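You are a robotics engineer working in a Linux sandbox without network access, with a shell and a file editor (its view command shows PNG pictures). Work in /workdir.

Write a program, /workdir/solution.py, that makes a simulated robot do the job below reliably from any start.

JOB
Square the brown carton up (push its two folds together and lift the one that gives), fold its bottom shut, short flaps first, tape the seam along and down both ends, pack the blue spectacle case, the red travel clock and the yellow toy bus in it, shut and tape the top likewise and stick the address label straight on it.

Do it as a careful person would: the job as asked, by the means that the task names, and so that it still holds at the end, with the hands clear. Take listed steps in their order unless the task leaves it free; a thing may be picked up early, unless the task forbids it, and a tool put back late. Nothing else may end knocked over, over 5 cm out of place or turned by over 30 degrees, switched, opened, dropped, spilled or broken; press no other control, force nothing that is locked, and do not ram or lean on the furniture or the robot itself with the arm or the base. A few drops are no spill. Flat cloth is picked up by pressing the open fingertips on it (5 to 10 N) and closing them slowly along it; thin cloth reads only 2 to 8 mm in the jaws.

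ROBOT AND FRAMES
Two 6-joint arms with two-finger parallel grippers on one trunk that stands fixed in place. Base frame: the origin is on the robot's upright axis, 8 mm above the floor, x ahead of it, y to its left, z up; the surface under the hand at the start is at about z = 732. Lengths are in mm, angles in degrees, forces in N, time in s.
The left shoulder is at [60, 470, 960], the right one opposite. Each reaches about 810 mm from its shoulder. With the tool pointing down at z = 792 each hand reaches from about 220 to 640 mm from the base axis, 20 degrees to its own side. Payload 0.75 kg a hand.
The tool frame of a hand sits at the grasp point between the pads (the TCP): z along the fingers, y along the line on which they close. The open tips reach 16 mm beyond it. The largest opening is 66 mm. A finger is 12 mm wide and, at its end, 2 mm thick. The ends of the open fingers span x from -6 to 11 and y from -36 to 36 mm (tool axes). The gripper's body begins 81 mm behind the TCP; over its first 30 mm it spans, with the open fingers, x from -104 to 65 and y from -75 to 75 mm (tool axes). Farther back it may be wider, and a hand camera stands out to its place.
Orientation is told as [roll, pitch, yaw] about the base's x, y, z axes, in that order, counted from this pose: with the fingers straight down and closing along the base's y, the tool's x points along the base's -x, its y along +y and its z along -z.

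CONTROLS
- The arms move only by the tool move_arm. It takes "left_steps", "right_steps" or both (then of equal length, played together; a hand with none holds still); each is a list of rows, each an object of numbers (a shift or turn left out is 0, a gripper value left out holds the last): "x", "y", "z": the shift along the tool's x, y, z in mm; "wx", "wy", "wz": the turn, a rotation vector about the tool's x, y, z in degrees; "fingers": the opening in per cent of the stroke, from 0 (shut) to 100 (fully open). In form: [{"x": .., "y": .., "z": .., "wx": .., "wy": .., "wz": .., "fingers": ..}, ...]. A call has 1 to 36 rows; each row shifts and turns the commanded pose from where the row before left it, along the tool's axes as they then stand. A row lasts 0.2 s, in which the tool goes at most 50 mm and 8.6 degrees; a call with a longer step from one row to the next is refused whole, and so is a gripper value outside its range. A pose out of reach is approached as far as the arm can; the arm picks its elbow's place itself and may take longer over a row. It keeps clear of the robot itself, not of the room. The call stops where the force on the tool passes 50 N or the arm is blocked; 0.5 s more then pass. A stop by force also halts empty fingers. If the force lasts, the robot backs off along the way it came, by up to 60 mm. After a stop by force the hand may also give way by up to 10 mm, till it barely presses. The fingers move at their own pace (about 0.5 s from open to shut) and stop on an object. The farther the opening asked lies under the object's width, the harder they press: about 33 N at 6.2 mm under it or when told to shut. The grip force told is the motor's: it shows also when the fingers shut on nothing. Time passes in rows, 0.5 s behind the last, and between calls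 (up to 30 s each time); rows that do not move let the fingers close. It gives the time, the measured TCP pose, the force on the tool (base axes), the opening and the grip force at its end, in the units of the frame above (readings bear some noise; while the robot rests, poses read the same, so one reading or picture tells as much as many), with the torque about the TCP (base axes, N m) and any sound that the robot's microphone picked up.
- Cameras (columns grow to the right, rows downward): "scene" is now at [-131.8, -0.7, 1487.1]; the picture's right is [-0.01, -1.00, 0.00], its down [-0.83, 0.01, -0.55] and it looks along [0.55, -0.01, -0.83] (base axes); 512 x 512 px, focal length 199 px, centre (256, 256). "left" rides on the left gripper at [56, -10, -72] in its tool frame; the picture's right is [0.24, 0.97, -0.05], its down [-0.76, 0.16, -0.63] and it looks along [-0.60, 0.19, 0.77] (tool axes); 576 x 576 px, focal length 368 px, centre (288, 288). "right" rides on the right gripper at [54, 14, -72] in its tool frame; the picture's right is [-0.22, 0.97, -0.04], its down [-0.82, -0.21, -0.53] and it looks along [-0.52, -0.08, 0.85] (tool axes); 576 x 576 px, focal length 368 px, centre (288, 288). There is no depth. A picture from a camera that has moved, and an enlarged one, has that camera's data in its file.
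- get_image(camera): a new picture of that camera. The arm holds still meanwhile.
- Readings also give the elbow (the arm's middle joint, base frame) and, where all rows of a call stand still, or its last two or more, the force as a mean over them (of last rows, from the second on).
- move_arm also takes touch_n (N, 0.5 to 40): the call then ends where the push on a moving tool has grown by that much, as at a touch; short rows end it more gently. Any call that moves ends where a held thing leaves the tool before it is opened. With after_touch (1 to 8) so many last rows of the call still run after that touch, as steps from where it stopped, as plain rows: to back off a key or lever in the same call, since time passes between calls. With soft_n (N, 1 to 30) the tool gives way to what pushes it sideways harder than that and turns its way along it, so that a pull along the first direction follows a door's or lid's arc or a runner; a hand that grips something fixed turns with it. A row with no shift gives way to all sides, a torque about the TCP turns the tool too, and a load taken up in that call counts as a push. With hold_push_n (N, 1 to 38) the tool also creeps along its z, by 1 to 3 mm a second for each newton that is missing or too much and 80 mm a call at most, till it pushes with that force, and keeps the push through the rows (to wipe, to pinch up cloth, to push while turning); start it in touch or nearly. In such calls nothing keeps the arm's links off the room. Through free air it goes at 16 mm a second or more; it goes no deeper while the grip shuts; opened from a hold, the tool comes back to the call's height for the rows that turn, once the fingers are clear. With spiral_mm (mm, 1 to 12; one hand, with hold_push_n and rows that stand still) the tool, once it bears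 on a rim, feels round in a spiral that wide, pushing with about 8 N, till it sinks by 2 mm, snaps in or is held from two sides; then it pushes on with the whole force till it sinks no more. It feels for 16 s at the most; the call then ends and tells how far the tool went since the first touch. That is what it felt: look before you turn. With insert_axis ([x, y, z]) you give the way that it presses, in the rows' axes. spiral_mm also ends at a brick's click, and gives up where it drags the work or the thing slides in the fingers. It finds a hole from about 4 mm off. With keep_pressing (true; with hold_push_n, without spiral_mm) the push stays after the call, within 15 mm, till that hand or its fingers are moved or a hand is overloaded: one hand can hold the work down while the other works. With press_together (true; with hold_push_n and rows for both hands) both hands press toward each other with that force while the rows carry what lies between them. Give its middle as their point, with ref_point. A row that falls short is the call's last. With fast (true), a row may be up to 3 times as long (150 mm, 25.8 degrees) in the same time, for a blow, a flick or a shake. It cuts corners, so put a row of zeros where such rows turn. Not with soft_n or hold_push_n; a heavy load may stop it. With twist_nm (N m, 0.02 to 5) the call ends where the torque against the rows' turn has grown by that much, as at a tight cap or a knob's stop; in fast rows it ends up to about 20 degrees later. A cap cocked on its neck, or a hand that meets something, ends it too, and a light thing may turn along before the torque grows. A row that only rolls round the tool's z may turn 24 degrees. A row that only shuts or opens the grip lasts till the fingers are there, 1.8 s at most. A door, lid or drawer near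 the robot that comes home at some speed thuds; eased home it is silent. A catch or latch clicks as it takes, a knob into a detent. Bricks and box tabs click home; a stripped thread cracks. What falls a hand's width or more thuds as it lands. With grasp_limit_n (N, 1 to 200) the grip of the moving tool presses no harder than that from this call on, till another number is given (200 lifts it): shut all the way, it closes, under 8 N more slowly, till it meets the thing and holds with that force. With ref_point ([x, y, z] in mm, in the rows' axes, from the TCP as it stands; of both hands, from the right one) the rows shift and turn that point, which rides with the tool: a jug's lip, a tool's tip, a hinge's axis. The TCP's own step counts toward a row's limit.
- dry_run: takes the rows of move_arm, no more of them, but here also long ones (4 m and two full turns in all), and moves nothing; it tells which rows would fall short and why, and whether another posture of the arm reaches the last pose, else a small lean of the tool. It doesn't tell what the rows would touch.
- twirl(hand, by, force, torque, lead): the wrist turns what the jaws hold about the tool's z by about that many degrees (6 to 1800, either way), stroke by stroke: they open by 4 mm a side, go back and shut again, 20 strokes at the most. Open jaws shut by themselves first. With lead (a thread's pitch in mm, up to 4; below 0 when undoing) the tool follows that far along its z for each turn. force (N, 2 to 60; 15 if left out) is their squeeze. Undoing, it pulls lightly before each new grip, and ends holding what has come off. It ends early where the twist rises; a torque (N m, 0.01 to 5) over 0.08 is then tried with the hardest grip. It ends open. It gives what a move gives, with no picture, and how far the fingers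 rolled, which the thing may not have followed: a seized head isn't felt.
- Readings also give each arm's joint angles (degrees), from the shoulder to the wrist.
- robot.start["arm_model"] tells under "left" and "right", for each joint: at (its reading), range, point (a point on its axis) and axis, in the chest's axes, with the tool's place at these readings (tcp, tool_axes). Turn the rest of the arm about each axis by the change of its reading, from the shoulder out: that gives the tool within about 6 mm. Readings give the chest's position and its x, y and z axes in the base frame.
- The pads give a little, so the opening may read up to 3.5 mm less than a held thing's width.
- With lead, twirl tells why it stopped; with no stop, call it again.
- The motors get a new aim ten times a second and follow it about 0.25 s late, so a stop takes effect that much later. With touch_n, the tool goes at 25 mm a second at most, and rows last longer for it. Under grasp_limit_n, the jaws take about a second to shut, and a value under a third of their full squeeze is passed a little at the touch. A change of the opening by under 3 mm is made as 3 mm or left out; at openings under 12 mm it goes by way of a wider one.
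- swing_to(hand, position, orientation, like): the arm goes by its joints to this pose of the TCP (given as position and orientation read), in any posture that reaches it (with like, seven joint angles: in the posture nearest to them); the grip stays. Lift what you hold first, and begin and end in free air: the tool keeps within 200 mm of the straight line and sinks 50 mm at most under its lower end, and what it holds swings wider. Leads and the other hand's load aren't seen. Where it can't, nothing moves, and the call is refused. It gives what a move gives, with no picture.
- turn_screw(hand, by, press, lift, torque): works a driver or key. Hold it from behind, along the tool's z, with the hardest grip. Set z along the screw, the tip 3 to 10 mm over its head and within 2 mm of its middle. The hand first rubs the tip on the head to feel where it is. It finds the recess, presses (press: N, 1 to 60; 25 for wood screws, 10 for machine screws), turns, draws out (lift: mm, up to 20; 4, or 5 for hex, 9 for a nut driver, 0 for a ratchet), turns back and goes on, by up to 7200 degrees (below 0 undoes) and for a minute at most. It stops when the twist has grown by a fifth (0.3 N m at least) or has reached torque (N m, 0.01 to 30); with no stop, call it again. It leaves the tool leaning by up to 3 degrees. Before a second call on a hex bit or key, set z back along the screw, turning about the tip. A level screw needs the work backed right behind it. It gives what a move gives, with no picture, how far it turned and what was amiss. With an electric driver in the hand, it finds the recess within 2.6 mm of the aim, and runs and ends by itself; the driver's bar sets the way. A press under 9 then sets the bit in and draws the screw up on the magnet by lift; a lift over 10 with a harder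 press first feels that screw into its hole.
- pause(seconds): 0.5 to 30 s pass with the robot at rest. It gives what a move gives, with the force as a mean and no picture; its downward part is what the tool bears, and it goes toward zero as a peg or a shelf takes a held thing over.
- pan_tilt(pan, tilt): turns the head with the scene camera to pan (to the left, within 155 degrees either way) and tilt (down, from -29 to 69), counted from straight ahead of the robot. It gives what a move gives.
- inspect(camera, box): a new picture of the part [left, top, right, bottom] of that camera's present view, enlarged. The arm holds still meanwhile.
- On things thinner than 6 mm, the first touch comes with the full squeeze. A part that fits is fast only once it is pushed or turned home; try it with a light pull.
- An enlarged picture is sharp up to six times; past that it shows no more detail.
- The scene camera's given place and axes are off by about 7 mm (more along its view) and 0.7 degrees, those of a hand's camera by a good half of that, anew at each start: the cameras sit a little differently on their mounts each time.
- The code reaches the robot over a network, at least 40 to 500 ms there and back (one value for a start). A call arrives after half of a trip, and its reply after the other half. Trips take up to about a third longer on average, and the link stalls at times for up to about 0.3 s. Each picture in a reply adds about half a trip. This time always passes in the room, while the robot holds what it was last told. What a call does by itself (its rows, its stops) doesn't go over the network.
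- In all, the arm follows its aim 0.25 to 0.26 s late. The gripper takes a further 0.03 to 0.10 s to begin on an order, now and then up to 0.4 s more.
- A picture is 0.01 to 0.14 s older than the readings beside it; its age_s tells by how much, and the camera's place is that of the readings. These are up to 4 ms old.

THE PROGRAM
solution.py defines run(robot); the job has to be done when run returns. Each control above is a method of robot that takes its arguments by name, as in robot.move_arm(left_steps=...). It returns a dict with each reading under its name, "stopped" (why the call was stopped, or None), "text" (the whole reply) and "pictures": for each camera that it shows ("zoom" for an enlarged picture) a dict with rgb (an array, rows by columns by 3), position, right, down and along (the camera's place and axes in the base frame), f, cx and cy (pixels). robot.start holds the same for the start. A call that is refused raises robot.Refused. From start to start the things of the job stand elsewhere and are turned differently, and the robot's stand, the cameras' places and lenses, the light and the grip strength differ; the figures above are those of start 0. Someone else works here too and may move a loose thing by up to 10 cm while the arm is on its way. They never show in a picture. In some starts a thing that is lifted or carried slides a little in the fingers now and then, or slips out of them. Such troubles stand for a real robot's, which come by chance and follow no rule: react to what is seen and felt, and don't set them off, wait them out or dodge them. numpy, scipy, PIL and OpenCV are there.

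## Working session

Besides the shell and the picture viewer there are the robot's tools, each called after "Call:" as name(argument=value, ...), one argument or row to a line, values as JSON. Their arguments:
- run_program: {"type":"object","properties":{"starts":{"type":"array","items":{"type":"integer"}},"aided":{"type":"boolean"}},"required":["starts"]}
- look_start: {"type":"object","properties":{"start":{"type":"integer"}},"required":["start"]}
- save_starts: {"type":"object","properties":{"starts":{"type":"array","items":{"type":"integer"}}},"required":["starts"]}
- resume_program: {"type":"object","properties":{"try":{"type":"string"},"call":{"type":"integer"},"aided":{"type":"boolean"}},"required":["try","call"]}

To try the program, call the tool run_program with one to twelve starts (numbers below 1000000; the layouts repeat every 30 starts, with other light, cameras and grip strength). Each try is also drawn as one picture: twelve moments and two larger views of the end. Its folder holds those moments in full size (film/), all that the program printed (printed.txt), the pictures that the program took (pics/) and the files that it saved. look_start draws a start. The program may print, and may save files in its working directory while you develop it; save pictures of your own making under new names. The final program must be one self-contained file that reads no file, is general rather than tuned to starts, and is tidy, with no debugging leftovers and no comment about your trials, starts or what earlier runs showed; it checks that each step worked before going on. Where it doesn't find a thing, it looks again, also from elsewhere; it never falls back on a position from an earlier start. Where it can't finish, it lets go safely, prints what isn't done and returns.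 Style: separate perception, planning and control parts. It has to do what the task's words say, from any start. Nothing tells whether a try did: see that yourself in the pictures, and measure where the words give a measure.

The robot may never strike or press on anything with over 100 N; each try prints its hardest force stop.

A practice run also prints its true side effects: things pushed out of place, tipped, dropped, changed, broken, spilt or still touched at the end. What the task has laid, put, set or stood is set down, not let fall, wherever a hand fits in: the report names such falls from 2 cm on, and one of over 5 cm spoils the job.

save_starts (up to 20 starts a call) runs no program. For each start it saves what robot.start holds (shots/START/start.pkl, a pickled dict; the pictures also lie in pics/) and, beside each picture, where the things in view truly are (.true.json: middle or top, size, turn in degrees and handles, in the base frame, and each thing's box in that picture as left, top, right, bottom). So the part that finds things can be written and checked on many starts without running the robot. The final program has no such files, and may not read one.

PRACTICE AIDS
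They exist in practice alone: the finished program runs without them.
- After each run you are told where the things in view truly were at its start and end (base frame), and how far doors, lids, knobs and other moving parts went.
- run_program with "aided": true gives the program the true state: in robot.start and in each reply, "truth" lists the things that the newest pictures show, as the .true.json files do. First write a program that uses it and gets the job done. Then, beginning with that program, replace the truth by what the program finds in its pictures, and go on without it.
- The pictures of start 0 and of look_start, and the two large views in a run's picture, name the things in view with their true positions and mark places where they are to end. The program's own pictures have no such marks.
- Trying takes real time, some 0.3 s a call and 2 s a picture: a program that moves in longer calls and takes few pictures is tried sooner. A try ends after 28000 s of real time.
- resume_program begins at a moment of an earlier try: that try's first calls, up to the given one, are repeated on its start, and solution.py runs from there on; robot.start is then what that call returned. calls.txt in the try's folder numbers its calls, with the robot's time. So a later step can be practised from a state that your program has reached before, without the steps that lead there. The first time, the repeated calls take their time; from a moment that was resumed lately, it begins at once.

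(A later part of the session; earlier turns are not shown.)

```bash
cd /workdir && cat src/g_scene.py
```

```text
# ======================================================================================
# Perception: the whole scene
# ======================================================================================

ITEMS = (CASE, BUS, CLOCK)
# The parts of the tape's way: their x and their z in the carton's rim frame.
SEAM, LEFT_END, RIGHT_END = (steps(96, 6), [BOARD]), ([-END], range(-50, -3)), ([END], range(-46, -3))


def tape_contrast(picture, carton, xs, zs):
    """How far the tape's yellow stands out from the board at each point of a part of its way."""
    pixels = picture.project(carton.rim.at(grid(xs, zs, (-46, -10, 10, 46))[:, (0, 2, 1)]))
    across = sample(Colours(picture, carton.middle).yellowness, pixels).reshape(-1, 4)
    return across[:, 1:3].max(1) - across[:, ::3].min(1)


def shows_tape(picture, carton, part):
    contrast = tape_contrast(picture, carton, *part)
    log('tape', f0(100 * np.percentile(contrast, (0, 50, 100))))
    return np.median(contrast) > 0.15 and contrast.min() > max(0.08, (0.25 if part is SEAM else 0.4) * np.median(contrast))


class Scene:
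    """Where everything was last seen. `view(point, reach)` takes a picture."""

    def __init__(self, calibration, view):
        self.calibration, self.view = calibration, view
        self.things, self.carton = {}, None
        self.taken = set()

    @property
    def table(self):
        return self.calibration.table

    @property
    def feeder(self):
        return Box(self.things[LABEL].pose, vec(-36, -60, 0), vec(86, 60, FEEDER_HEIGHT))

    @property
    def overhang(self):
        """The label's free end, and the room that it may droop into."""
        return Box(self.things[LABEL].pose, vec(-58, -38, 48), vec(0, 38, FEEDER_HEIGHT))

    def solids(self, kind):
        return self.things[kind].solids() + ([self.feeder.corners()] if kind is LABEL else [])

    def edge_distance(self, points):
        """How far inside the table's edges each point lies."""
        return (TABLE.high - np.abs(self.things[TABLE].pose.local(points)))[..., :2].min(-1)

    def places(self, middle, reach, step):
        places = area(vec(*middle[:2], self.table), reach, reach, step)
        return places[self.edge_distance(places) > 10]

    def fixtures(self):
        """Boxes round all that has to stay where it is, but for the gun."""
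        leaflet = self.things[LEAFLET].pose
        board = Box(leaflet @ Pose(np.zeros(3), rot_y(30)), vec(-3, -213, -80), vec(150, 213, 304))
        return [board, self.feeder, self.overhang, ROBOT_PLATE, *ARM_BASES]

    def boxes(self, but=()):
        loose = self.lying(kind for kind in (GUN, *ITEMS) if kind not in but)
        return self.fixtures() + [box for thing in loose for box in thing.boxes()]

    def imagined(self, carton=None, without=None):
        """The scene with the carton elsewhere, or without an item."""
        scene = copy.copy(self)
        scene.carton, scene.taken = carton or self.carton, self.taken | {without}
        return scene

    def lying(self, kinds):
        """Those of some things that are known to lie on the table."""
        return [self.things[kind] for kind in kinds if kind in self.things and kind not in self.taken]

    def top(self, lowered=0.0):
        return Box(upright(0, 0, self.table - lowered, 0), vec(-2e3, -2e3, -500), vec(2e3, 2e3, 0))

    def survey(self):
        """Find what is on the table; gives the name of the first thing that is missing, but for the items."""
        def find(finder, kind, places):
            thing = self._masked(finder, kind).find(kind, places)
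            self.things.update({kind: thing} if thing else {})
            return thing

        self.things, self.carton, ahead = {}, None, vec(480, -170, self.table)
        whole = Finder(self.view(ahead, 860), ahead)
        whole.edges.ignore(grown(whole.picture.hidden, 8))
        for kind, offset, reach in ((LEAFLET, (160, -130, 0), (200, 380)), (TABLE, (80, -10, 0), (170, 320))):
            if not find(whole, kind, area(ahead + offset, *reach, 8)):
                return kind.name
        left, right = (Finder(self.view(point, reach), point) for point, reach in
                       zip(self.things[TABLE].pose.at([(-130, 330, 0), (-130, -200, 0)]), (400, 460)))
        for finder, kind in ((left, LABEL), (left, CASE), (left, CLOCK), (left, BUS), (right, GUN)):
            if not find(finder, kind, self.places(finder.near, 440, 6)) and kind not in ITEMS:
                return kind.name
        edges = self._masked(right, Carton).edges
        edges.ignore_grain()
        self.carton = match_carton(edges, Carton.flat(upright(*right.near + (-30, 250, 0), -90)), 280, 60, 0, 0)
        return None if edges.quality(self.carton.lines(edges.picture))[0] > 0.17 else 'carton'

    def _masked(self, finder, sought):
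        """A finder that is blind to the things other than the one sought."""
        others = set(self.things) - self.taken - {TABLE, sought}
        finder.ignore([solid for other in others for solid in self.solids(other)])
        finder.ignore(self.carton.solids() if self.carton else [])
        return finder

    def is_gone(self, kind):
        """Whether a thing's outline is missing where the hand leaves it in view."""
        thing = self.things[kind]
        finder = self._masked(Finder(self.view(thing.middle, 130 + 0.4 * thing.size[0]), thing.middle), kind)
        quality, length = finder.edges.quality(thing.lines(finder.picture))
        log('there', round(quality, 2), round(length))
        return length > 40 and quality < 0.18

    def find_in(self, picture, kind, near, reach):
        """Find a thing in a picture, within some mm of a point."""
        finder, places = self._masked(Finder(picture, near), kind), self.places(near, reach, 5)
        found = [finder.find(each, places) for each in (GUNS if kind is GUN else [kind])]
        log('fits', [each and round(each.score, 2) for each in found])
        thing = max(filter(None, found), key=lambda each: each.score, default=None)
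        if thing:
            old, alike = self.things.get(kind, thing), {CLOCK: 90, CASE: 180, BUS: 180}.get(kind, 360)
            yaw = old.pose.yaw + wrap(thing.pose.yaw - old.pose.yaw, alike)
            self.things[kind] = thing = thing._replace(pose=upright(*thing.pose.p, yaw))
        log('found', kind.name, thing and (f0(thing.middle), round(thing.pose.yaw), round(thing.score, 2)))
        return thing

    def suppose_under(self, kind, point):
        """Take a thing to have fallen from a point."""
        if kind in self.things:
            thing = self.things[kind]
            self.things[kind] = thing._replace(pose=thing.pose.shifted((point - thing.middle) * (1, 1, 0)))

    def look_for(self, kind):
        """Find a thing again: near where it was, else farther off and then in a closer picture."""
        def look(reach):
            old = self.things[kind]
            return self.find_in(self.view(old.middle, reach + 0.4 * old.size[0]), kind, old.middle, reach)

        was, found = self.things[kind], look(130)
        if found and norm(found.middle - was.middle) < 90:
            return found
        return (look(320) or found) and (look(60) or self.things[kind])

    def look_at_gun(self, guess):
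        """The pose of the gun in the hand, where it can turn about the jaws and slide between them."""
        def build(v):
            turned = guess @ Pose(GUN_GRIP + v[:3], from_rotvec(v[3:])) @ upright(*-GUN_GRIP, 0)
            return Thing(GUN.face, turned, np.ones(3), 0)

        def judge(v, level):
            return finder.score(build(v), level) - ((v / (90, 20, 60, 20, 400, 60)) ** 2).sum()

        middle = guess.at((200, 0, 30))
        finder = Finder(self.view(middle, 230), middle)
        starts = [(judge(v, 0), *v) for v in grid(steps(10, 10), [0], steps(6, 6), [0], steps(48, 3), steps(6, 6))]
        values, score = max((climb(judge, start, (4, 3, 4, 3, 3, 2)) for start in distinct(starts, 3, 8)),
                            key=lambda fit: fit[1])
        log('gun', f1(values), round(score, 2))
        return build(values).pose if score > 0.6 else None

    def _paper(self, picture, near):
        """The mask of what shows of the leaflet, whose drawings of cartons are not to be taken for the real one."""
        scale, leaflet = picture.scale(near), picture.cover(self.things[LEAFLET].solids())
        return grown(grown(leaflet & (Colours(picture, near).pale > 0.7), 40 * scale), -46 * scale)

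    def look_at_carton(self, guess, shear=10, bend=0, shapes=()):
        """Find the carton near a guess, else farther from it; of several possible shapes, the one that fits best.

        A shut carton shows few edges. They will do if it is just where it is expected, or if its tape shows."""
        for reach, turn in ((119, 32), (252, 64)):
            picture = self.view(guess.middle, 160 + reach)
            edges = Edges(picture, guess.middle)
            edges.ignore(self._paper(picture, guess.middle))
            edges.ignore_grain()
            shape = max((match_carton(edges, each, reach, turn, shear, 0) for each in shapes), default=guess,
                        key=lambda fit: edges.total(fit.lines(picture).counted_once(picture), 1))
            carton = match_carton(edges, shape, reach, turn, shear, 0 if shape.shut else bend)
            quality, length = edges.quality(carton.lines(picture))
            expected = np.all(np.less(carton.base.gap(guess.base), (12, 6)))
            possible = Blocks(self.fixtures()).gaps(carton.outline()).min() > -20
            known = carton.shut and (expected or np.median(tape_contrast(picture, carton, *SEAM)) > 0.15)
            if possible and quality > (0.05 if known else 0.17) and length > 450:
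                self.carton = carton
                return carton
        return None

    def seam_is_taped(self):
        """Whether there is tape along the seam and down the left end."""
        picture = self.view(self.carton.middle, 180)
        return all(shows_tape(picture, self.carton, part) for part in (SEAM, LEFT_END))

    def is_packed(self, kind):
        """Whether an item was last over the open carton, and its colour shows inside."""
        carton = self.carton
        if carton.box.distance(self.things[kind].middle) > 30:
            return False
        picture = self.view(carton.middle, 180)
        colours = Colours(picture, carton.middle)
        inside = picture.project(carton.base.at(grid(steps(100, 3), steps(66, 3), (50,))))
        walls = picture.project(np.vstack([carton.hinge(k).at(grid(steps(50, 10), [0], (-30, -20, -10))) for k in range(4)]))
        board = np.percentile(sample(colours.yellowness, walls), 80)
        shown = {CASE: sample(colours.blue, inside) > 0.3, CLOCK: sample(colours.red, inside) > 0.9,
                 BUS: sample(colours.yellowness, inside) > board + 0.27}
        log('packed', [int(v.sum()) for v in shown.values()])
        return shown[kind].sum() > 35

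    def look_at_label(self, guess):
        """The label's pose on the carton's top, or None. It is told by the part that no fingers hold up."""
        flat_part = Kind(LABEL.name, [grid((-15, LABEL_LENGTH / 2), (-LABEL_WIDTH / 2, LABEL_WIDTH / 2), (0,))],
                         {'pale': grid((-5, 20, 50), (-32, 32), (0,))}, guess.yaw + steps(40, 8), 0.7)
        label = Finder(self.view(guess.p, 180), guess.p).find(flat_part, area(guess.at((21, 0, 0)), 45, 45, 5))
        log('label', label and (f1(guess.local(label.pose.p)), round(label.pose.yaw - guess.yaw, 1), round(label.score, 2)))
        return label and label.pose
```

```bash
cd /workdir/dev && cat lib.py | head -40; cat > ../tmp/t.py <<'E'
import sys; sys.path.insert(0,'/workdir/dev')
from cp import *
j=load_job('111_start1','287'); s=j.scene
print('label',f1(s.things[LABEL].pose.p),s.things[LABEL].pose.yaw, s.table)
print(np.round(s.feeder.corners()))
c=s.carton; print(c.base.p,c.base.yaw,c.lying,c.corner,c.middle)
site=c._replace(base=upright(350,-110,s.table,-44),lying=False)
print(Blocks([s.feeder]).gaps(site.outline()).min(), s.overhang.distance(site.outline()).min())
import pickle
d=pickle.load(open('/workdir/runs/111_start1/p312_look_at_carton.pkl','rb'))
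for k,v in d['truth'].items(): print(k,{a:b for a,b in v.items() if a not in('name','box')})
E
OMP_NUM_THREADS=1 python3 ../tmp/t.py
```

```text
"""exec the src modules into the importing namespace"""
import glob, sys, pickle, json, os
_src=''.join(open(f).read() for f in sorted(glob.glob('/workdir/src/[a-y]_*.py')))
open('/workdir/tmp/_all.py','w').write(_src)
exec(compile(_src,'/workdir/tmp/_all.py','exec'))
from PIL import Image
np.set_printoptions(precision=2,suppress=True,linewidth=200)
def R_from_rpy(rpy): return Rotation.from_euler('xyz', rpy, degrees=True).as_matrix() @ TOOL_DOWN
def six(q7): return np.array(q7, float)[[0, 1, 3, 4, 5, 6]]
def f1(v): return np.round(np.asarray(v, float), 1).tolist()
def montage(ims,cols,path='/workdir/tmp/m.png'):
    h=max(i.shape[0] for i in ims); w=max(i.shape[1] for i in ims); rows=-(-len(ims)//cols)
    m=np.zeros((rows*h,cols*w,3),np.uint8)
    for k,i in enumerate(ims):
        if i.ndim==2: i=np.dstack([i]*3)
        m[k//cols*h:k//cols*h+i.shape[0],k%cols*w:k%cols*w+i.shape[1]]=i
    Image.fromarray(m).save(path)
def load_pic(path,errors=None):
    d=pickle.load(open(path[:-4]+'.pkl','rb')); p=Picture(np.array(Image.open(path[:-4]+'.png')),Pose(*d['cam']),d['f'],d['c'])
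    if errors is not None: p=p.corrected(errors)
    p.hidden=np.zeros(p.rgb.shape[:2],bool) if d['hidden'] is None else np.unpackbits(d['hidden']).reshape(p.rgb.shape[:2])>0; p.d=d
    return p
def f0(v): return np.round(np.asarray(v, float)).astype(int).tolist()
def crop(p,c,half,n=400,im=None):
    u=p.project(c); h=half*p.scale(vec(*c)); M=np.array([[n/2/h,0,n/2-u[0]*n/2/h],[0,n/2/h,n/2-u[1]*n/2/h]]); return cv2.warpAffine(p.rgb if im is None else im,M,(n,n),flags=cv2.INTER_CUBIC)
def layout(s):
    from maps import tr
    T=tr(s%30)
    for f in glob.glob(f'/workdir/runs/047_start{s%30}/p00[6-9]*.pkl'): T.update(pickle.load(open(f,'rb'))['truth'])
    return T
def errors47(s): return np.array(eval([l for l in open(f'/workdir/runs/047_start{s}/log.txt') if l.startswith('[')][-1]))
def draw(im,p,lines,col=(0,255,0),k=1):
    for a,b in zip(p.project(lines.points-lines.along*.3),p.project(lines.points+lines.along*.3)): cv2.line(im,tuple(np.round(((a+.5)*k-.5)*8).astype(int)),tuple(np.round(((b+.5)*k-.5)*8).astype(int)),col,1,cv2.LINE_AA,3)
label [467.1, -36.2, 737.5] 3.0000000000000004 737.4812134471595
[[434. -98. 737.]
 [434. -98. 812.]
 [428.  22. 737.]
 [428.  22. 812.]
 [556. -92. 737.]
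 [556. -92. 812.]
 [550.  28. 737.]
 [550.  28. 812.]]
[304.17 -54.8  737.48] -44.0 True 89.85 [ 379.83 -127.87  810.98]
11.950594341491055 29.921163081062886
brown carton {'centre': [398.0, -73.0, 874.0], 'size': [210.0, 101.0, 4.0], 'yaw': -47.0, 'tilt': 133, 'foot_top_z': [836.0, 913.0]}
blue spectacle case {'centre': [379.0, 180.0, 756.0], 'size': [143.0, 51.0, 34.0], 'yaw': -50.0, 'tilt': 0, 'foot_top_z': [738.0, 773.0]}
brown carton inside {'top': [382.0, -88.0, 793.0], 'size': [198.0, 128.0], 'yaw': -47.0}
red travel clock {'centre': [481.0, 92.0, 751.0], 'size': [53.0, 53.0, 24.0], 'yaw': -58.0, 'tilt': 0, 'foot_top_z': [738.0, 763.0]}
yellow toy bus {'centre': [444.0, 273.0, 757.0], 'size': [93.0, 39.0, 37.0], 'yaw': 13.0, 'tilt': 0, 'foot_top_z': [738.0, 776.0]}
address label {'centre': [475.0, -39.0, 814.0], 'size': [76.0, 114.0, 0.0], 'yaw': -88.0, 'tilt': 0, 'foot_top_z': [813.0, 814.0]}
red tape gun {'centre': [394.0, -596.0, 767.0], 'size': [307.0, 125.0, 58.0], 'yaw': 29.0, 'tilt': 0, 'foot_top_z': [738.0, 796.0], 'handles': [[321.0, -656.0, 767.0]]}
brown carton right top flap {'centre': [392.0, -225.0, 886.0], 'handles': [[379.0, -238.0, 906.0]], 'moves': 'turns', 'axis': [-0.53, -0.5, -0.68], 'pivot': [410.0, -209.0, 860.0], 'now': 0.4, 'shut_open': [90.0, 0.0]}
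brown carton back top flap {'centre': [279.0, -185.0, 840.0], 'handles': [[266.0, -198.0, 861.0]], 'moves': 'turns', 'axis': [-0.69, 0.73, 0.0], 'pivot': [296.0, -169.0, 814.0], 'now': 1.1, 'shut_open': [90.0, 0.0]}
```

```bash
cd /workdir && cat src/a_geom.py | sed -n 1,164p; grep -n "outline()" src/*.py | cut -c1-170; cat dev/sub.py
```

```text
"""Make up a flat carton, tape its bottom, pack three things, tape its top and label it.

The file has five parts: geometry, the robot's model, perception, planning and control.
The steps of the job come last. Lengths are in mm, angles in degrees, forces in N.
"""
import contextlib
import copy
import functools
import itertools
import re
from collections import namedtuple

import cv2
import numpy as np
from scipy.optimize import least_squares
from scipy.spatial.transform import Rotation

# ======================================================================================
# Geometry
# ======================================================================================

EX, EY, UP = np.eye(3)


def cos(angle):
    return np.cos(np.radians(angle))


def sin(angle):
    return np.sin(np.radians(angle))


def vec(*values):
    return np.array(values, float)


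def norm(v):
    return float(np.linalg.norm(v))


def unit(v):
    return np.asarray(v, float) / norm(v)


def heading(v):
    return float(np.degrees(np.arctan2(v[1], v[0])))


def wrap(angle, period=360.0):
    return (angle + period / 2) % period - period / 2


def rot_x(angle):
    c, s = cos(angle), sin(angle)
    return np.array([[1, 0, 0], [0, c, -s], [0, s, c]])


def rot_y(angle):
    c, s = cos(angle), sin(angle)
    return np.array([[c, 0, s], [0, 1, 0], [-s, 0, c]])


def rot_z(angle):
    c, s = cos(angle), sin(angle)
    return np.array([[c, -s, 0], [s, c, 0], [0, 0, 1]])


def from_rotvec(v):
    return cv2.Rodrigues(np.radians(np.asarray(v, float)))[0]


def to_rotvec(axes):
    return Rotation.from_matrix(axes).as_rotvec(degrees=True)


class Pose(namedtuple('Pose', 'p R')):
    """A frame: its origin, and its axes as the columns of a matrix."""

    def at(self, local):
        return np.asarray(local, float) @ self.R.T + self.p

    def local(self, points):
        return (np.asarray(points, float) - self.p) @ self.R

    def __matmul__(self, other):
        return Pose(self.at(other.p), self.R @ other.R)

    def inverse(self):
        return Pose(-self.p @ self.R, self.R.T)

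    def shifted(self, shift):
        return Pose(self.p + shift, self.R)

    def toward(self, other, share):
        turn = to_rotvec(self.R.T @ other.R)
        return Pose(self.p + share * (other.p - self.p), self.R @ from_rotvec(share * turn))

    def gap(self, other):
        """The distance and the angle to another pose."""
        return norm(other.p - self.p), norm(to_rotvec(self.R.T @ other.R))

    @property
    def yaw(self):
        return heading(self.R[:, 0])


def upright(x, y, z, yaw):
    return Pose(vec(x, y, z), rot_z(yaw))


def box_corners(low, high):
    return np.array(list(itertools.product(*zip(low, high))), float)


class Box(namedtuple('Box', 'pose low high')):
    """A block, given by two opposite corners in a frame."""

    def corners(self):
        return self.pose.at(box_corners(self.low, self.high))

    def distance(self, points):
        """How far each point is from the block; negative inside it."""
        local = self.pose.local(points)
        beyond = np.maximum(self.low - local, local - self.high)
        return np.linalg.norm(np.maximum(beyond, 0), axis=-1) + np.minimum(beyond.max(-1), 0)


class Blocks:
    """Several boxes, to be tested against many points at once."""

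    def __init__(self, boxes):
        self.axes = np.array([box.pose.R for box in boxes])
        self.middles = np.array([box.pose.at((box.low + box.high) / 2) for box in boxes])[:, None]
        self.halves = np.array([(box.high - box.low) / 2 for box in boxes])[:, None]

    def gaps(self, points):
        """For each box, how far the nearest point is from it; negative if one is inside."""
        beyond = np.abs((points - self.middles) @ self.axes) - self.halves
        return (np.sqrt((np.maximum(beyond, 0) ** 2).sum(2)) + np.minimum(beyond.max(2), 0)).min(1)

    def hide(self, eye, points):
        """Which points lie behind a box, seen from an eye."""
        origin, rays = (eye - self.middles) @ self.axes, (points - eye) @ self.axes + 1e-9
        inset = np.sign(rays) * (self.halves - 0.3)
        enter, leave = ((-inset - origin) / rays).max(2), ((inset - origin) / rays).min(2)
        return (enter < np.minimum(leave, 1)).any(0)


def standing_box(pose, length, width, height):
    return Box(pose, vec(-length / 2, -width / 2, 0), vec(length / 2, width / 2, height))


class Trouble(Exception):
    """A step of the job cannot be carried on."""


class Cramped(Trouble):
    """There is no plan for a step that keeps within reach and clear of the other things."""


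class Mishap(Trouble):
    """Something has been moved, missed or lost from the fingers, and the step can begin anew."""


src/g_scene.py:182:            possible = Blocks(self.fixtures()).gaps(carton.outline()).min() > -20
src/i_plan_steps.py:92:    return Choice(grips, min(slack, Blocks([ROBOT_PLATE]).gaps(shapes[1].outline()).min() / 20 - 0.4))
src/i_plan_steps.py:127:        yield rooms['left'].blocks.gaps(np.vstack([shape.outline() for shape in shapes])).min() / 12
src/i_plan_steps.py:138:    points = start.local(carton.outline())
src/i_plan_steps.py:184:    return scene.overhang.distance(thing.outline() + 60 * UP).min() < 2
src/i_plan_steps.py:199:    blocks, points = Blocks(scene.boxes(but=[thing.key]) + [scene.carton.box]), thing.outline()
src/i_plan_steps.py:226:    blocks, points = Blocks(boxes), thing.outline()
src/j_plan_flaps.py:247:        points = carton.outline()
src/j_plan_flaps.py:278:    gaps = np.array([Blocks(boxes).gaps(carton._replace(base=base).outline()) for base in bases])
src/j_plan_flaps.py:347:    hanging = np.vstack([ends[1].local(site.outline()) @ rot_x(angle) for angle in (-swing, 0, swing)])
src/l_plan_gun.py:47:    points = Thing(kind, upright(0, 0, 0, 0), np.ones(3), 0).outline()
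def sub(f,a,b,n=1):
    import glob
    f=glob.glob('/workdir/src/'+f+'*')[0]; s=open(f).read(); assert s.count(a)>=1 and (n==0 or s.count(a)==n),(f,s.count(a),a); open(f,'w').write(s.replace(a,b))
def between(f,a,b,new):
    import glob
    f=glob.glob('/workdir/src/'+f+'*')[0]; s=open(f).read(); i=s.index(a); j=s.index(b,i+1) if b else len(s); open(f,'w').write(s[:i]+new+s[j:])
```

```bash
cd /workdir && cat src/n_hands.py
```

```text
def persistent(step):
    """Make a step begin anew after a mishap, a few times over."""
    @functools.wraps(step)
    def attempts(worker, *arguments):
        for tries_left in range(11, -1, -1):
            try:
                return step(worker, *arguments)
            except Mishap as mishap:
                if not tries_left:
                    raise Trouble(str(mishap)) from None
                print(f'Once more, since {mishap}.')
                worker.back_off()
    return attempts


class Worker:
    """The skills that the steps of the job share: going about safely, and looking again."""

    HEAD = (-15, 53)

    def __init__(self, robot):
        self.rig = Rig(robot)
        self.arms = self.rig.arms
        self.scene = Scene(self.rig.calibration, self.rig.view)
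        self.held, self.stood_back = {}, False

    def gap_to_other(self, side, pose, width):
        arm = self.arms[side]
        room = Room(side, self.arms[OTHER[side]].boxes(), arm.width if width is None else width, arm.load)
        return room.gaps(arm.inverse(pose)).min()

    def travel(self, side, pose, width=None):
        """Take a hand through free air to a pose."""
        arm, scene = self.arms[side], self.scene
        if self.gap_to_other(side, pose, width) < 5 and not self.arms[OTHER[side]].push.any():
            self.park(OTHER[side])
        for _ in range(3):
            boxes = scene.boxes() + [scene.top()] + self.arms[OTHER[side]].boxes()
            boxes += [] if Carton in scene.taken else [scene.carton.box]
            path = Room(side, boxes, max(arm.width, width or 0), arm.load).route(arm.q, pose)
            arrived = self.rig.move(**{side: [Goal(step, width) for step in path]})
            self.check_hold(side)
            if arrived and (not arm.sure or norm(arm.shortfall) > 5):
                self.rig.swing(side, pose)
            if arrived and arm.sure:
                return
        raise Trouble(f'the {side} hand does not get to its place')

    def travel_both(self, goals):
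        for side in sorted(goals, key=lambda side: -self.gap_to_other(side, *goals[side][:2])):
            self.travel(side, *goals[side][:2])

    def shift(self, shifts, width=None, **options):
        """Move hands straight by so much from where they are meant to be."""
        return self.rig.move(**options, **{side: Goal(self.arms[side].aim.shifted(shift), width)
                                           for side, shift in shifts.items()})

    def set_down(self, side, pose, slide):
        """Lower a load till the table takes it over; it may have slid in the jaws by up to so many mm."""
        arm = self.arms[side]
        shortfall, force = np.clip(arm.shortfall[2], -3, 0), arm.force[2]
        for height in np.arange(slide, -5, -5):
            moved = self.rig.move(step=6, **{side: pose.shifted(height * UP)})
            if not moved or shortfall - arm.shortfall[2] > (3 if arm.force[2] > force + 3 else 7):
                break

    def withdraw(self, side, height):
        self.rig.move(step=15, **{side: raised(side, self.arms[side].aim, height)})

    def back_off(self):
        """Raise the hands that are at the carton."""
        box = self.scene.carton.box
        for side, arm in reversed(self.arms.items()):
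            lowest = arm.pose.at(arm.load.contact)
            if box.distance(lowest) < 25:
                self.rig.move(step=10, **{side: Goal()})
                self.withdraw(side, box.corners()[:, 2].max() + 40 - lowest[2])

    def park(self, *sides):
        for side in sides:
            if self.arms[side].pose.gap(PARKED[side])[0] > 20:
                self.travel(side, PARKED[side])

    def from_elsewhere(self, look, free_hands=()):
        """Repeat a look till it finds something: with the hands out of the way, then with the head turned."""
        found = look()
        self.stood_back = not found
        if not found:
            self.park(*free_hands)
            found = look()
        if not found:
            for pan in (14, -14):
                self.rig.turn_head(self.HEAD[0] + pan, self.HEAD[1])
                found = found or look()
            self.rig.turn_head(*self.HEAD)
        return found

    def peek_for(self, side, kind):
        """Look for a thing with a hand's camera: where it was, and along the robot's own front."""
        scene = self.scene
        spots = [thing.middle for thing in scene.lying([kind])]
        for spot in spots + [vec(210, SIDES[side] * y, scene.table) for y in (350, 150, -50)]:
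            plan = plan_peek(scene, side, spot)
            if plan:
                self.travel(side, plan.option[0], WIDEST)
                if scene.find_in(self.rig.hand_view(side), kind, spot, 160):
                    return scene.things[kind]
        raise Trouble(f'the {kind.name} is nowhere to be seen')

    def find(self, kind):
        side = 'right' if kind is GUN else 'left'
        self.park(side)
        thing = self.from_elsewhere(lambda: self.scene.look_for(kind), SIDES)
        return thing or self.peek_for(side, kind)

    def find_carton(self, guess, free_hands=SIDES, **latitude):
        self.scene.carton = guess
        carton = self.from_elsewhere(lambda: self.scene.look_at_carton(guess, **latitude), free_hands)
        if not carton:
            raise Trouble('the carton is not to be seen in the shape that it should have')
        return carton

    def check_unmoved(self, seen, planned):
        """Make sure that the last look left both a thing and the hands where they were expected."""
        moved, turned = seen.gap(planned)
        if moved > 10 or turned > 8 or self.stood_back:
            raise Mishap('a thing is not where it was')

    def survey(self):
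        if not self.from_elsewhere(lambda: self.scene.survey() is None):
            raise Trouble(f'the {self.scene.survey() or "table"} is nowhere to be seen')
        for kind in ITEMS:
            if kind not in self.scene.things:
                self.peek_for('left', kind)

    def drag(self, ways):
        """Slide something over the table under the shut fingers. Their push is kept even, or they would wedge."""
        def advance(share):
            moved = self.rig.move(**{side: Goal(way[1].toward(way[-2], share).shifted(rises[side] * UP), None, pushes[side])
                                     for side, way in ways.items()})
            for side, arm in arms.items():
                excess = arm.force[2] - DRAG_PUSH
                more = vec(*0.25 * (arm.shortfall - offsets[side])[:2], 0.3 * excess)
                pushes[side] = np.clip(pushes[side] + more, -12, 12)
                rises[side] = np.clip(rises[side] + 0.1 * excess, -12, 12)
            return moved

        self.travel_both({side: Goal(way[0], 0) for side, way in ways.items()})
        self.rig.move(step=8, **{side: way[1] for side, way in ways.items()})
        arms, pushes, rises = {side: self.arms[side] for side in ways}, dict.fromkeys(ways, -4 * UP), dict.fromkeys(ways, 0.0)
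        offsets = {side: arm.shortfall for side, arm in arms.items()}
        for _ in range(10):
            if not advance(0) or all(abs(arm.force[2] - DRAG_PUSH) < 3.5 for arm in arms.values()):
                break
        count = int(max(way[1].gap(way[-2])[0] for way in ways.values()) / 10) + 2
        for share in np.minimum(np.arange(1, count + 3) / count, 1):
            if not advance(share):
                break
        self.rig.move(step=10, **{side: [arm.pose.shifted(3 * UP), arm.pose.shifted(28 * UP)] for side, arm in arms.items()})

    def grasp(self, side, what, load, width):
        """Shut the jaws on a thing of about some width."""
        self.rig.grip(**{side: 0})
        self.held[side] = what, width
        self.scene.taken.add(what)
        self.check_hold(side)
        self.arms[side].load = load

    def check_hold(self, side):
        if side in self.held:
            arm, (what, width) = self.arms[side], self.held[side]
            if not 0.7 * width - 1.5 < arm.width < 1.15 * width + 2:
                self.scene.suppose_under(what, arm.pose.at(arm.load.centre))
                self.release(side, WIDEST)
                raise Mishap(f'the {side} hand has missed or lost what it was to hold')

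    def release(self, side, width):
        self.arms[side].load = NO_LOAD
        self.scene.taken.discard(self.held.pop(side)[0])
        self.rig.move(rest=1, **{side: Goal()})
        self.rig.grip(**{side: width})

    def straddle(self, side, kind, pose, width):
        """Bring the open fingers down on either side of a thing."""
        self.travel(side, from_above(pose)[0], width)
        if self.scene.is_gone(kind):
            raise Mishap(f'the {kind.name} is not where it was')
        if not self.rig.move(step=8, touch_n=15, **{side: pose}) or self.arms[side].shortfall[2] < -6:
            self.withdraw(side, 80)
            raise Mishap(f'a finger came down on the {kind.name}')

    def pick_up(self, thing, grasp):
        """Take an item in the left hand."""
        self.scene.things[thing.kind] = thing
        pose = thing.pose @ grasp
        self.straddle('left', thing.kind, pose, WIDEST)
        self.grasp('left', thing.kind, Load.held_by(pose, [thing.box], ITEM_WEIGHT), thing.size[1])
        self.shift({'left': 50 * UP}, step=12)
        self.check_hold('left')

    def put_down(self, thing, place, grasp):
        self.travel('left', (place @ grasp).shifted(30 * UP))
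        self.set_down('left', place @ grasp, 9)
        self.release('left', WIDEST)
        self.scene.things[thing.kind] = thing._replace(pose=place)
        self.withdraw('left', 60)
        self.find(thing.kind)

    def pull_nearer(self, thing):
        """Slide an item to where it can be picked up, or put aside another one that hinders this."""
        scene, plan = self.scene, plan_pull(self.scene, thing)
        if plan:
            moved, way = plan.option
            self.drag({'left': way})
            scene.things[thing.kind] = moved
            return
        for other in scene.lying(ITEMS):
            if plan_pull(scene.imagined(without=other.kind), thing) and plan_aside(scene, other):
                return self.put_aside(other.kind)
        raise Trouble(f'the {thing.kind.name} is out of reach')

    @persistent
    def put_aside(self, kind, site=None):
        """Bring an item to a free place on the left, within easy reach also once the carton is at a site."""
        thing = self.find(kind)
        plan = site and plan_aside(self.scene, thing, while_packing(self.scene, site)) or plan_aside(self.scene, thing)
        if not plan:
            self.pull_nearer(thing)
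            raise Mishap(f'the {kind.name} had to be pulled nearer')
        grasp, place = plan.option
        self.pick_up(thing, grasp)
        self.put_down(thing, place, grasp)

    def clear_site(self, options, slacks):
        """Choose among some places for the carton, and put aside the items that are in the way there."""
        for _ in range(5):
            place, in_the_way = choose_place(self.scene, options, slacks).needed
            in_the_way += hemmed_in(self.scene, place)
            log('site', f0([*place.base.p[:2], place.base.yaw]), *[k.name.split()[1] for k in in_the_way])
            if not in_the_way:
                return place
            self.put_aside(in_the_way[0], place)
        return best_of(options, least(functools.partial(slacks, boxes=self.scene.boxes()))).needed

    def show_fingers(self):
        """Show the fingertips to the head's camera in several postures."""
        seen = dict.fromkeys(SIDES, 0)
        for pair in SHOWN:
            poses = {side: tip_pose(place[:3], tool_axes(*place[3:])) for side, place in zip(SIDES, pair)}
            poses = {side: pose for side, pose in poses.items()
                     if Room(side, self.scene.boxes()).gaps(self.arms[side].inverse(pose)).min() > 25}
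            if len(poses) < 2 or min(seen.values()) >= 5:
                continue
            self.travel_both({side: Goal(pose, WIDEST) for side, pose in poses.items()})
            left, right = (arm.tip for arm in self.arms.values())
            picture = self.rig.raw_view((left + right) / 2, norm(left - right) / 2 + 100)
            for side, arm in self.arms.items():
                seen[side] += self.rig.calibration.see_fingers(picture, side, arm.q_read, arm.width)
        if min(seen.values()) < 2:
            raise Trouble('the fingertips are not to be seen')
        self.rig.calibration.solve()

    def touch_table(self, side, near):
        arm, plan = self.arms[side], plan_touch(self.scene, side, near)
        if not plan:
            return
        pose, first = plan.option[0], 8 if self.rig.calibration.touches else 28
        self.travel(side, pose.shifted(75 * UP), 0)
        if self.rig.move(step=5, touch_n=15, **{side: pose.shifted(first * UP)}):
            for height in range(first - 4, -60, -4):
                before = arm.tip[2]
                self.rig.move(**{side: pose.shifted(height * UP)})
                if before - arm.tip[2] < 1.5 and arm.shortfall[2] < -3.5:
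                    self.rig.calibration.touch(side, arm.q_read)
                    break
        self.rig.move(**{side: pose.shifted(75 * UP)})

    def get_ready(self):
        """Find the things, and bring camera, arms and table into one frame."""
        for side in SIDES:
            self.rig.swing(side, PARKED[side])
        self.rig.turn_head(*self.HEAD)
        self.survey()
        self.show_fingers()
        for side, places in (('right', ((380, -40), (330, -480))), ('left', ((330, 260), (340, 0)))):
            for near in places:
                self.touch_table(side, near)
            self.park(side)
        if not self.rig.calibration.touches:
            raise Trouble('the table is not to be felt')
        self.survey()
```

```bash
cd /workdir && grep -n "def edge_points" -A10 src/*.py; cat > tmp/e.py <<'E'
import sys; sys.path.insert(0,'/workdir/dev')
from sub import *
between('f_','def carton_outline','def match_carton','''def carton_outline(*shape):
    """The points lie closest at the foot, where the corner of a thing could get between them."""
    solids = Carton(upright(0, 0, 0, 0), *shape).solids()
    coarse, fine = (np.vstack([edge_points(solid, spacing) for solid in solids]) for spacing in (40, 6))
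    points = np.vstack([coarse, fine[fine[:, 2] < 5]])
    return points[np.unique(np.round(points / 12), axis=0, return_index=True)[1]]


''')
sub('f_','if FLAT - 5 < guess.corner + change < 105]','if not change or FLAT - 5 < guess.corner + change < 105]')
E
python3 tmp/e.py; cd dev; cat >> ../tmp/t.py <<'E'
for c in (site,s.carton,site._replace(under=0.)): print(len(c.outline()))
E
OMP_NUM_THREADS=1 python3 ../tmp/t.py | grep -v "centre\|^ \[\|^\[\["; cat ../src/r_job.py; cat ../src/o_gun.py; cat ../src/l_plan_gun.py
```

```text
src/b_robot.py:60:def edge_points(corners, spacing=22):
src/b_robot.py-61-    """Points along the twelve edges of a solid whose corners are ordered as a box's."""
src/b_robot.py-62-    points = [corners]
src/b_robot.py-63-    for a, b in itertools.combinations(range(8), 2):
src/b_robot.py-64-        if a ^ b in (1, 2, 4):
src/b_robot.py-65-            points.append(np.linspace(corners[a], corners[b], int(norm(corners[b] - corners[a]) / spacing) + 2)[1:-1])
src/b_robot.py-66-    return np.vstack(points)
src/b_robot.py-67-
src/b_robot.py-68-
src/b_robot.py-69-TRUNK_SOLIDS = [edge_points(box.corners(), 30) for box in (ROBOT_PLATE, *ARM_BASES)]
src/b_robot.py-70-
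label [467.1, -36.2, 737.5] 3.0000000000000004 737.4812134471595
[304.17 -54.8  737.48] -44.0 True 89.85 [ 379.83 -127.87  810.98]
3.993946807428557 29.921163081062886
brown carton inside {'top': [382.0, -88.0, 793.0], 'size': [198.0, 128.0], 'yaw': -47.0}
206
171
151
class Taping(Folding):
    """Taping the seam with the gun in the right hand, while the left holds the carton."""

    half_taped = False

    def hold_down(self, planner):
        """Press on the long flaps with the left hand till they lie flat."""
        above, down = planner(self.scene.carton, self.scene.boxes()).needed
        self.travel('left', above.pose, above.width)
        for more in (0, 6, 12):
            self.rig.move(step=8, rest=1, left=down._replace(push=down.push - more * UP))
            if abs(self.arms['left'].shortfall[2]) < 6:
                return
        raise Mishap('the long flaps do not lie flat')

    def press_roller(self, tracks, effort):
        """Roll along some tracks; correct the gun's seat by where the carton is felt, and tell by how much."""
        arm, carton = self.arms['right'], self.scene.carton
        rolled = self.rig.move(step=6, turn=3, right=[track.goal(carton, self.gun_seat, effort) for track in tracks])
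        self.check_hold('right')
        gun, inward = arm.pose @ self.gun_seat.inverse(), tracks[-1].inward(carton)
        sunk, felt = tracks[-1].sunk(carton, gun), tracks[-1].felt(carton, gun)
        log('sunk', round(sunk, 1), f0(felt.at(ROLLER) - arm.pose.at(arm.load.contact)))
        aside = norm(np.cross(arm.shortfall, inward))
        if not rolled or aside > 18 or norm(felt.at(ROLLER) - arm.pose.at(arm.load.contact)) > 40:
            raise Mishap('the roller has left its way')
        self.gun_seat = felt.inverse() @ arm.pose
        return sunk

    def roll_along(self, stretches):
        """Go over each stretch again, and harder, if the roller has hardly borne or no tape is heard to come off."""
        for stretch in stretches:
            self.rig.heard.clear()
            if self.press_roller(stretch, 1.0) > 4 or 'rip' not in self.rig.heard:
                for _ in range(2):
                    if self.press_roller(stretch[-2:], 1.1) < (14 if stretch[-1].normal else 4):
                        break

    def cut_tape(self):
        for track in CUTS:
            if 'snap' not in self.rig.heard[-1:]:
                self.rig.move(step=8, turn=2, right=track.goal(self.scene.carton, self.gun_seat, 0.7))

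    @persistent
    def draw_tape(self):
        scene = self.scene
        if self.half_taped:
            self.park('left')
            shapes = [scene.carton._replace(flaps=vec(angle, 90, angle, 90)) for angle in (FOLDED, 90)]
            self.find_carton(scene.carton, ['left'], shear=0, shapes=shapes)
        if not self.has_room(taping_slacks, but=[GUN]):
            if self.gun_is_out:
                self.put_gun_back()
            self.settle(taping_slacks)
        carton = scene.carton
        self.wield_gun()
        self.travel('left', *plan_seam_hold(carton, scene.boxes()).needed[0][:2])
        self.check_unmoved(self.find_carton(carton, ['left'], shear=0).base, carton.base)
        scene.carton, self.half_taped = carton, True
        self.hold_down(plan_seam_hold)
        self.rig.move(step=12, right=[track.goal(carton, self.gun_seat) for track in ONTO_RIGHT_END])
        self.roll_along(UP_AND_OVER)
        scene.carton = carton = carton._replace(flaps=np.full(4, 90.0))
        self.shift({'left': 30 * UP}, step=10)
        self.hold_down(plan_side_hold)
        self.roll_along(ON_AND_DOWN)
        self.cut_tape()
        self.rig.move(step=16, right=[track.goal(carton, self.gun_seat) for track in BACK_OVER])
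        self.shift({'left': 30 * UP}, step=10)
        self.half_taped = False

    def check_tape(self):
        plan = plan_end_view(self.look_over(self.scene.carton), self.scene.boxes())
        if not self.scene.seam_is_taped():
            raise Mishap('the tape has gaps')
        if plan:
            self.travel('right', plan.option, WIDEST)
            if not shows_tape(self.rig.hand_view('right'), self.scene.carton, RIGHT_END):
                raise Mishap('the tape does not reach down the right end')

    @persistent
    def tape_seam(self):
        self.draw_tape()
        self.put_gun_back()
        self.check_tape()


class Packing(Taping):
    """Putting the items in."""

    @persistent
    def pack_item(self, kind):
        scene = self.scene
        self.park(*SIDES)
        if scene.is_packed(kind):
            scene.taken.add(kind)
            return
        self.settle(filling_slacks)
        plan = plan_packing(scene, self.find(kind))
        if not plan:
            self.put_aside(kind)
            raise Mishap(f'the {kind.name} had to be laid ready')
        thing, lean = plan.option
        grasp = packing_grasp(thing, lean)
        self.pick_up(thing, grasp)
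        for _ in range(3):
            planned = scene.carton
            if packing_slack(planned, scene.fixtures(), thing, lean) <= 0:
                self.put_down(thing, thing.pose, grasp)
                raise Mishap('the carton has been moved out of reach')
            high, entering, low, tool = packing_way(planned, thing, lean)
            self.travel('left', high)
            if self.find_carton(planned, shear=0).base.gap(planned.base)[0] < 10 and not self.stood_back:
                break
        self.rig.move(step=12, left=[entering, low])
        self.check_hold('left')
        self.set_down('left', tool, 16)
        self.release('left', min(self.arms['left'].width + 9, WIDEST))
        self.rig.move(step=10, left=[tool.shifted(35 * packed_pose(planned, thing, lean).R[:, 2]), entering, high])
        scene.suppose_under(kind, tool.p)
        self.look_over(planned)
        if not scene.is_packed(kind) and scene.look_for(kind):
            raise Mishap(f'the {kind.name} is not in the carton')
        scene.taken.add(kind)

    def pack(self):
        for kind in ITEMS:
            self.pack_item(kind)


class Labelling(Packing):
    """Sticking the label on: the left hand lays it down, the right one presses it."""

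    @persistent
    def take_label(self):
        self.look_over(self.scene.carton)
        self.find(LABEL)
        grip = plan_label(self.scene, self.settle(labelling_slacks), self.scene.boxes()).needed
        near, before, *onto, peeled, lifted = grip.taking(self.scene)
        self.travel('left', near, 30)
        if self.scene.is_gone(LABEL):
            raise Mishap('the label is not where it was')
        self.rig.move(step=6, left=[before, *onto])
        self.rig.grip(left=0)
        self.rig.move(step=6, left=[peeled, lifted])
        return grip

    def bring_label(self, grip):
        """Carry the label to above its place on the carton; gives that place."""
        for _ in range(3):
            carton, boxes = self.scene.carton, self.scene.boxes()
            if min(laying_slack(carton, boxes, grip), plan_smoothing(carton, boxes).slack) <= 0:
                raise Trouble('the carton has been moved out of reach')
            self.arms['left'].load = HELD_LABEL
            self.travel('left', grip.laying(carton.rim @ LABEL_PLACE)[0])
            self.arms['left'].load = NO_LOAD
            if self.find_carton(carton, ['right'], shear=0).base.gap(carton.base)[0] < 10:
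                break
        return self.scene.carton.rim @ LABEL_PLACE

    @persistent
    def lay_label(self):
        """Lay the label on the carton, anew if it lies askew; gives the poses by which the hand lets go of it."""
        grip = self.take_label()
        aim = place = self.bring_label(grip)
        for tries_left in (2, 1, 0):
            self.rig.move(step=5, left=grip.laying(aim))
            seen = self.from_elsewhere(lambda: self.scene.look_at_label(place))
            if seen and (abs(seen.yaw - place.yaw) < 3 or not tries_left):
                return grip.leaving(aim)
            self.rig.move(step=5, left=grip.laying(aim)[::-1])
            if not seen:
                raise Mishap('the label has not come along')
            aim = place @ seen.inverse() @ aim

    def dab(self, spots, width, stay=False):
        """Press both right fingertips on the label at some spots along it."""
        carton = self.scene.carton
        axes = plan_smoothing(carton, self.scene.boxes()).needed
        goals = [Goal(tip_pose((carton.rim @ LABEL_PLACE).at((x, 0, height)), axes), width, -force * UP)
                 for x in spots for height, force in ((9, 0), (0, 0), (0, 10), (0, 10), (0, 10), (0, 0), (9, 0))]
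        if norm(self.arms['right'].tip - goals[0].pose.p) > 60:
            self.travel('right', goals[0].pose.shifted(40 * UP), width)
        self.rig.move(step=8, right=goals[:-2] if stay else goals)

    def stick_label(self):
        leaving = self.lay_label()
        self.dab((40, 14, -8), 44, stay=True)
        self.rig.grip(left=9)
        self.rig.move(step=4, left=leaving)
        self.shift({'right': 9 * UP}, step=8)
        self.dab(steps(48, 16), 54)
        self.dab(-steps(48, 16), 18)
        self.withdraw('right', 60)
        place = self.look_over(self.scene.carton).rim @ LABEL_PLACE
        seen = self.from_elsewhere(lambda: self.scene.look_at_label(place))
        if not seen or abs(seen.yaw - place.yaw) > 5:
            raise Trouble('the label does not lie straight on the carton')


# ======================================================================================
# The job
# ======================================================================================

class GunHandling(Worker):
    """Taking the tape gun in the right hand, and putting it back."""

    gun_home, gun_is_out = None, False      # where the gun belongs, and whether it has been taken from there
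    gun_taken = gun_seat = None             # the tool's pose in the gun's frame: as taken, and as last seen or felt

    def gun_is_home(self):
        gun, home = self.scene.things[GUN], self.gun_home
        return home and norm(gun.middle - home.middle) < 28 and gun.pose.gap(home.pose)[1] < 16

    def take_gun(self, grasp):
        gun = self.scene.things[GUN]
        self.straddle('right', GUN, gun_way(gun, grasp)[0], gun.kind.handle_width + 28)
        self.grasp('right', GUN, gun_load(grasp), gun.kind.handle_width)
        if not (self.gun_is_out or self.gun_is_home()):
            self.gun_home = gun
        self.gun_is_out, self.gun_taken, self.gun_seat = True, grasp, grasp
        self.shift({'right': 50 * UP}, step=20)
        self.check_hold('right')

    def lay_gun(self, goal):
        tool, *away = gun_way(goal, self.gun_taken)
        self.travel('right', tool.shifted(50 * UP))
        self.set_down('right', tool, 11)
        self.release('right', min(self.arms['right'].width + 32, WIDEST))
        self.scene.things[GUN] = goal
        self.rig.move(step=15, right=away)

    def move_gun(self, plan):
        """Lay the gun elsewhere by a plan. If there is none, slide it to where it can be grasped."""
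        if plan:
            grasp, goal = plan.option
            self.take_gun(grasp)
            return self.lay_gun(goal)
        pull = plan_gun_pull(self.scene, self.scene.things[GUN])
        if not pull:
            raise Trouble('the tape gun is out of reach')
        moved, way = pull.option
        self.drag({'right': way})
        self.scene.things[GUN] = moved

    def find_gun(self):
        """Find the gun. If it has fallen on another side than its plate, turn it back by one side."""
        self.park('left')
        scene, gun = self.scene, self.find(GUN)
        if gun.kind is GUN:
            return gun
        way = plan_toppling(scene, gun).option
        if way:
            self.travel('right', way[0], 0)
            self.rig.move(step=8, touch_n=15, right=way)
            scene.things[GUN] = toppled(gun)
        else:
            kind = GUN_TIPPED if gun.kind is GUN_ON_FACE else gun.kind
            self.move_gun(plan_gun_rest(scene, carrying_grasps(scene, gun), kind,
                                        lambda moved: plan_toppling(scene, moved).slack))
        raise Mishap('the tape gun had to be turned over')

    @persistent
    def lay_gun_aside(self, spot):
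        """Have the gun lie well away from a spot, till it is needed."""
        def slack(gun):
            return Blocks(gun.boxes()).gaps(spot[None]).min() / 50 - 2.8

        gun = self.find_gun()
        if not self.gun_is_out or slack(gun) < -0.4:
            self.move_gun(plan_gun_rest(self.scene, carrying_grasps(self.scene, gun), GUN, slack))
            self.find_gun()

    @persistent
    def wield_gun(self):
        """Hold the gun upright beside the carton and see how it sits in the jaws."""
        arm, scene, was_held = self.arms['right'], self.scene, 'right' in self.held
        if not was_held:
            gun = self.find_gun()
            plan = plan_gun_grasp(scene, gun)
            if not plan:
                grasps = carrying_grasps(scene, gun)
                self.move_gun(plan_gun_rest(scene, grasps, GUN, lambda moved: gun_slack(scene, moved, gun_grasp()))
                              or plan_gun_rest(scene, grasps))
                raise Mishap('the tape gun had to be laid ready')
            self.take_gun(plan.option)
            self.pass_halt()
        self.travel('right', BESIDE_RIGHT_END.goal(scene.carton, self.gun_seat).pose)
        gun = self.from_elsewhere(lambda: scene.look_at_gun(arm.pose @ gun_grasp().inverse()))
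        if gun:
            self.gun_seat = gun.inverse() @ arm.pose
            arm.load = gun_load(self.gun_seat)
        slid = self.gun_seat.gap(self.gun_taken)[0]
        if not gun or slid > (12 if was_held else 22) or taping_slack(scene.carton, scene.boxes(), self.gun_seat) <= 0:
            self.put_gun_down()
            raise Mishap('the tape gun has turned in the jaws')

    def pass_halt(self):
        halt = plan_gun_halt(self.scene, self.gun_seat)
        if halt:
            self.travel('right', halt.option)

    def put_gun_down(self):
        if 'right' in self.held:
            grasps = [self.gun_taken]
            plan = plan_gun_move(self.scene, grasps, self.gun_home) or plan_gun_rest(self.scene, grasps)
            if not plan:
                raise Trouble('there is no place for the tape gun')
            self.pass_halt()
            self.lay_gun(plan.option[1])

    @persistent
    def put_gun_back(self):
        self.put_gun_down()
        scene, gun = self.scene, self.find_gun()
        if not self.gun_is_home():
            grasps, homing = (carrying_grasps(scene, each) for each in (gun, self.gun_home))
            self.move_gun(plan_gun_move(scene, grasps, self.gun_home)
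                          or plan_gun_rest(scene, grasps, GUN, lambda moved: plan_gun_move(scene, homing, moved).slack)
                          or plan_gun_rest(scene, grasps))
            raise Mishap('the tape gun was not at its place')
        self.gun_is_out = False


# ======================================================================================
# Planning: picking the tape gun up and laying it down
# ======================================================================================

def gun_way(gun, grasp):
    """The right hand's poses at a resting gun: on the handle, off it, and above it."""
    tool = gun.pose @ gun.kind.rest @ grasp
    off = tool @ upright(0, 0, -55 * (gun.kind is GUN_TIPPED), 0)
    return [tool, off, off.shifted(70 * UP)]


def gun_slack(scene, gun, grasp):
    """How well the right hand can pick the gun up where it rests, or lay it down there."""
    room = Room('right', scene.boxes(but=[GUN]) + [scene.carton.box, scene.top()], 54)
    return 1.5 * room.slack(gun_way(gun, grasp)[::2])


def plan_gun_grasp(scene, gun):
    """A grasp with which the gun can be picked up and led along the seam; a little askew where the wrist needs it."""
    def slacks(grasp):
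        yield gun_slack(scene, gun, grasp)
        yield 2 * taping_slack(scene.carton, scene.boxes(but=[GUN]), grasp)

    return best_of((Pose(GUN_GRIP, rot_z(turn) @ rot_x(cant) @ gun_grasp(lean).R)
                    for lean, turn, cant in around(GUN_LEANS, either_way(12, 4), either_way(8, 8))), least(slacks))


def carrying_grasps(scene, gun):
    """All grasps with which the gun can be picked up where it rests, the best first."""
    grasps, roll = [], Blocks(gun.boxes()[:2])
    rest, backs = gun.kind.rest, (30,) if gun.kind is GUN_ON_FACE else (0, 30)
    for lean, back, spin, turn in around((20, 10, 30, 0, -20, 45, -40), backs, (180, 0), either_way(8, 8)):
        grasp = rest.inverse() @ Pose(rest.at(GUN_GRIP - back * EX), rot_z(turn) @ tool_axes(0, lean, spin))
        if roll.gaps(gun_way(gun, grasp)[0].at(hand_points(54))).min() > 2 and gun_slack(scene, gun, grasp) > 0:
            grasps.append(grasp)
    return sorted(grasps, key=lambda grasp: gun_slack(scene, gun, grasp) < 0.5)


def plan_gun_move(scene, grasps, goal):
    """The one of some grasps with which the gun can be laid down as a goal has it, and that goal."""
    return best_of(((grasp, goal) for grasp in grasps), lambda move: gun_slack(scene, goal, move[0]))


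def plan_gun_rest(scene, grasps, kind=GUN, further=lambda gun: 1.0):
    """The same for a free place in the open, where the gun rests on some side and has slack for what is to follow."""
    blocks = Blocks(scene.boxes(but=[GUN]) + [scene.carton.box])
    points = Thing(kind, upright(0, 0, 0, 0), np.ones(3), 0).outline()

    def slacks(gun):
        yield scene.edge_distance(gun.pose.at(points)).min() / 30
        yield blocks.gaps(gun.pose.at(points)).min() / 25 - 0.6
        yield plan_gun_move(scene, grasps, gun).slack
        yield further(gun)

    places = (upright(400 + x, y - 560, scene.table, 40 + yaw) @ upright(-GUN_GRIP[0], 0, 0, 0)
              for x, y, yaw in around(either_way(120, 40), either_way(150, 50), either_way(180, 20)))
    rest = best_of((Thing(kind, place, np.ones(3), 0) for place in places), least(slacks))
    return rest and plan_gun_move(scene, grasps, rest.option)


def toppled(gun):
    """Where a gun that stands on edge comes to lie when it is pushed over onto its plate."""
    rest, half_width = gun.kind.rest, 42 if gun.kind is GUN_ON_ROLLER else 82
    return Thing(GUN, gun.pose @ upright(0, -half_width * np.sign(rest.R[1, 2]), 0, 0), np.ones(3), 0)


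def plan_toppling(scene, gun):
    """The right hand's poses for that push, high on the roll."""
    if gun.kind is GUN_ON_FACE or least(functools.partial(resting_slacks, scene, gap=10))(toppled(gun)) <= 0:
        return Choice(None, 0.0)
    hub, push = (gun.pose @ gun.kind.rest @ upright(*HUB, 0)).shifted(30 * UP), unit(toppled(gun).pose.p - gun.pose.p)
    return plan_drag('right', hub.shifted(-28 * push), hub.shifted(65 * push), scene.boxes(but=[GUN]) + [scene.carton.box])


def plan_gun_pull(scene, gun):
    """Where the gun, lying flat beyond the right hand's grasp, is to be slid by its roll."""
    return plan_pull(scene, gun, 'right', lambda moved: len(carrying_grasps(scene, moved)) / 6)
```

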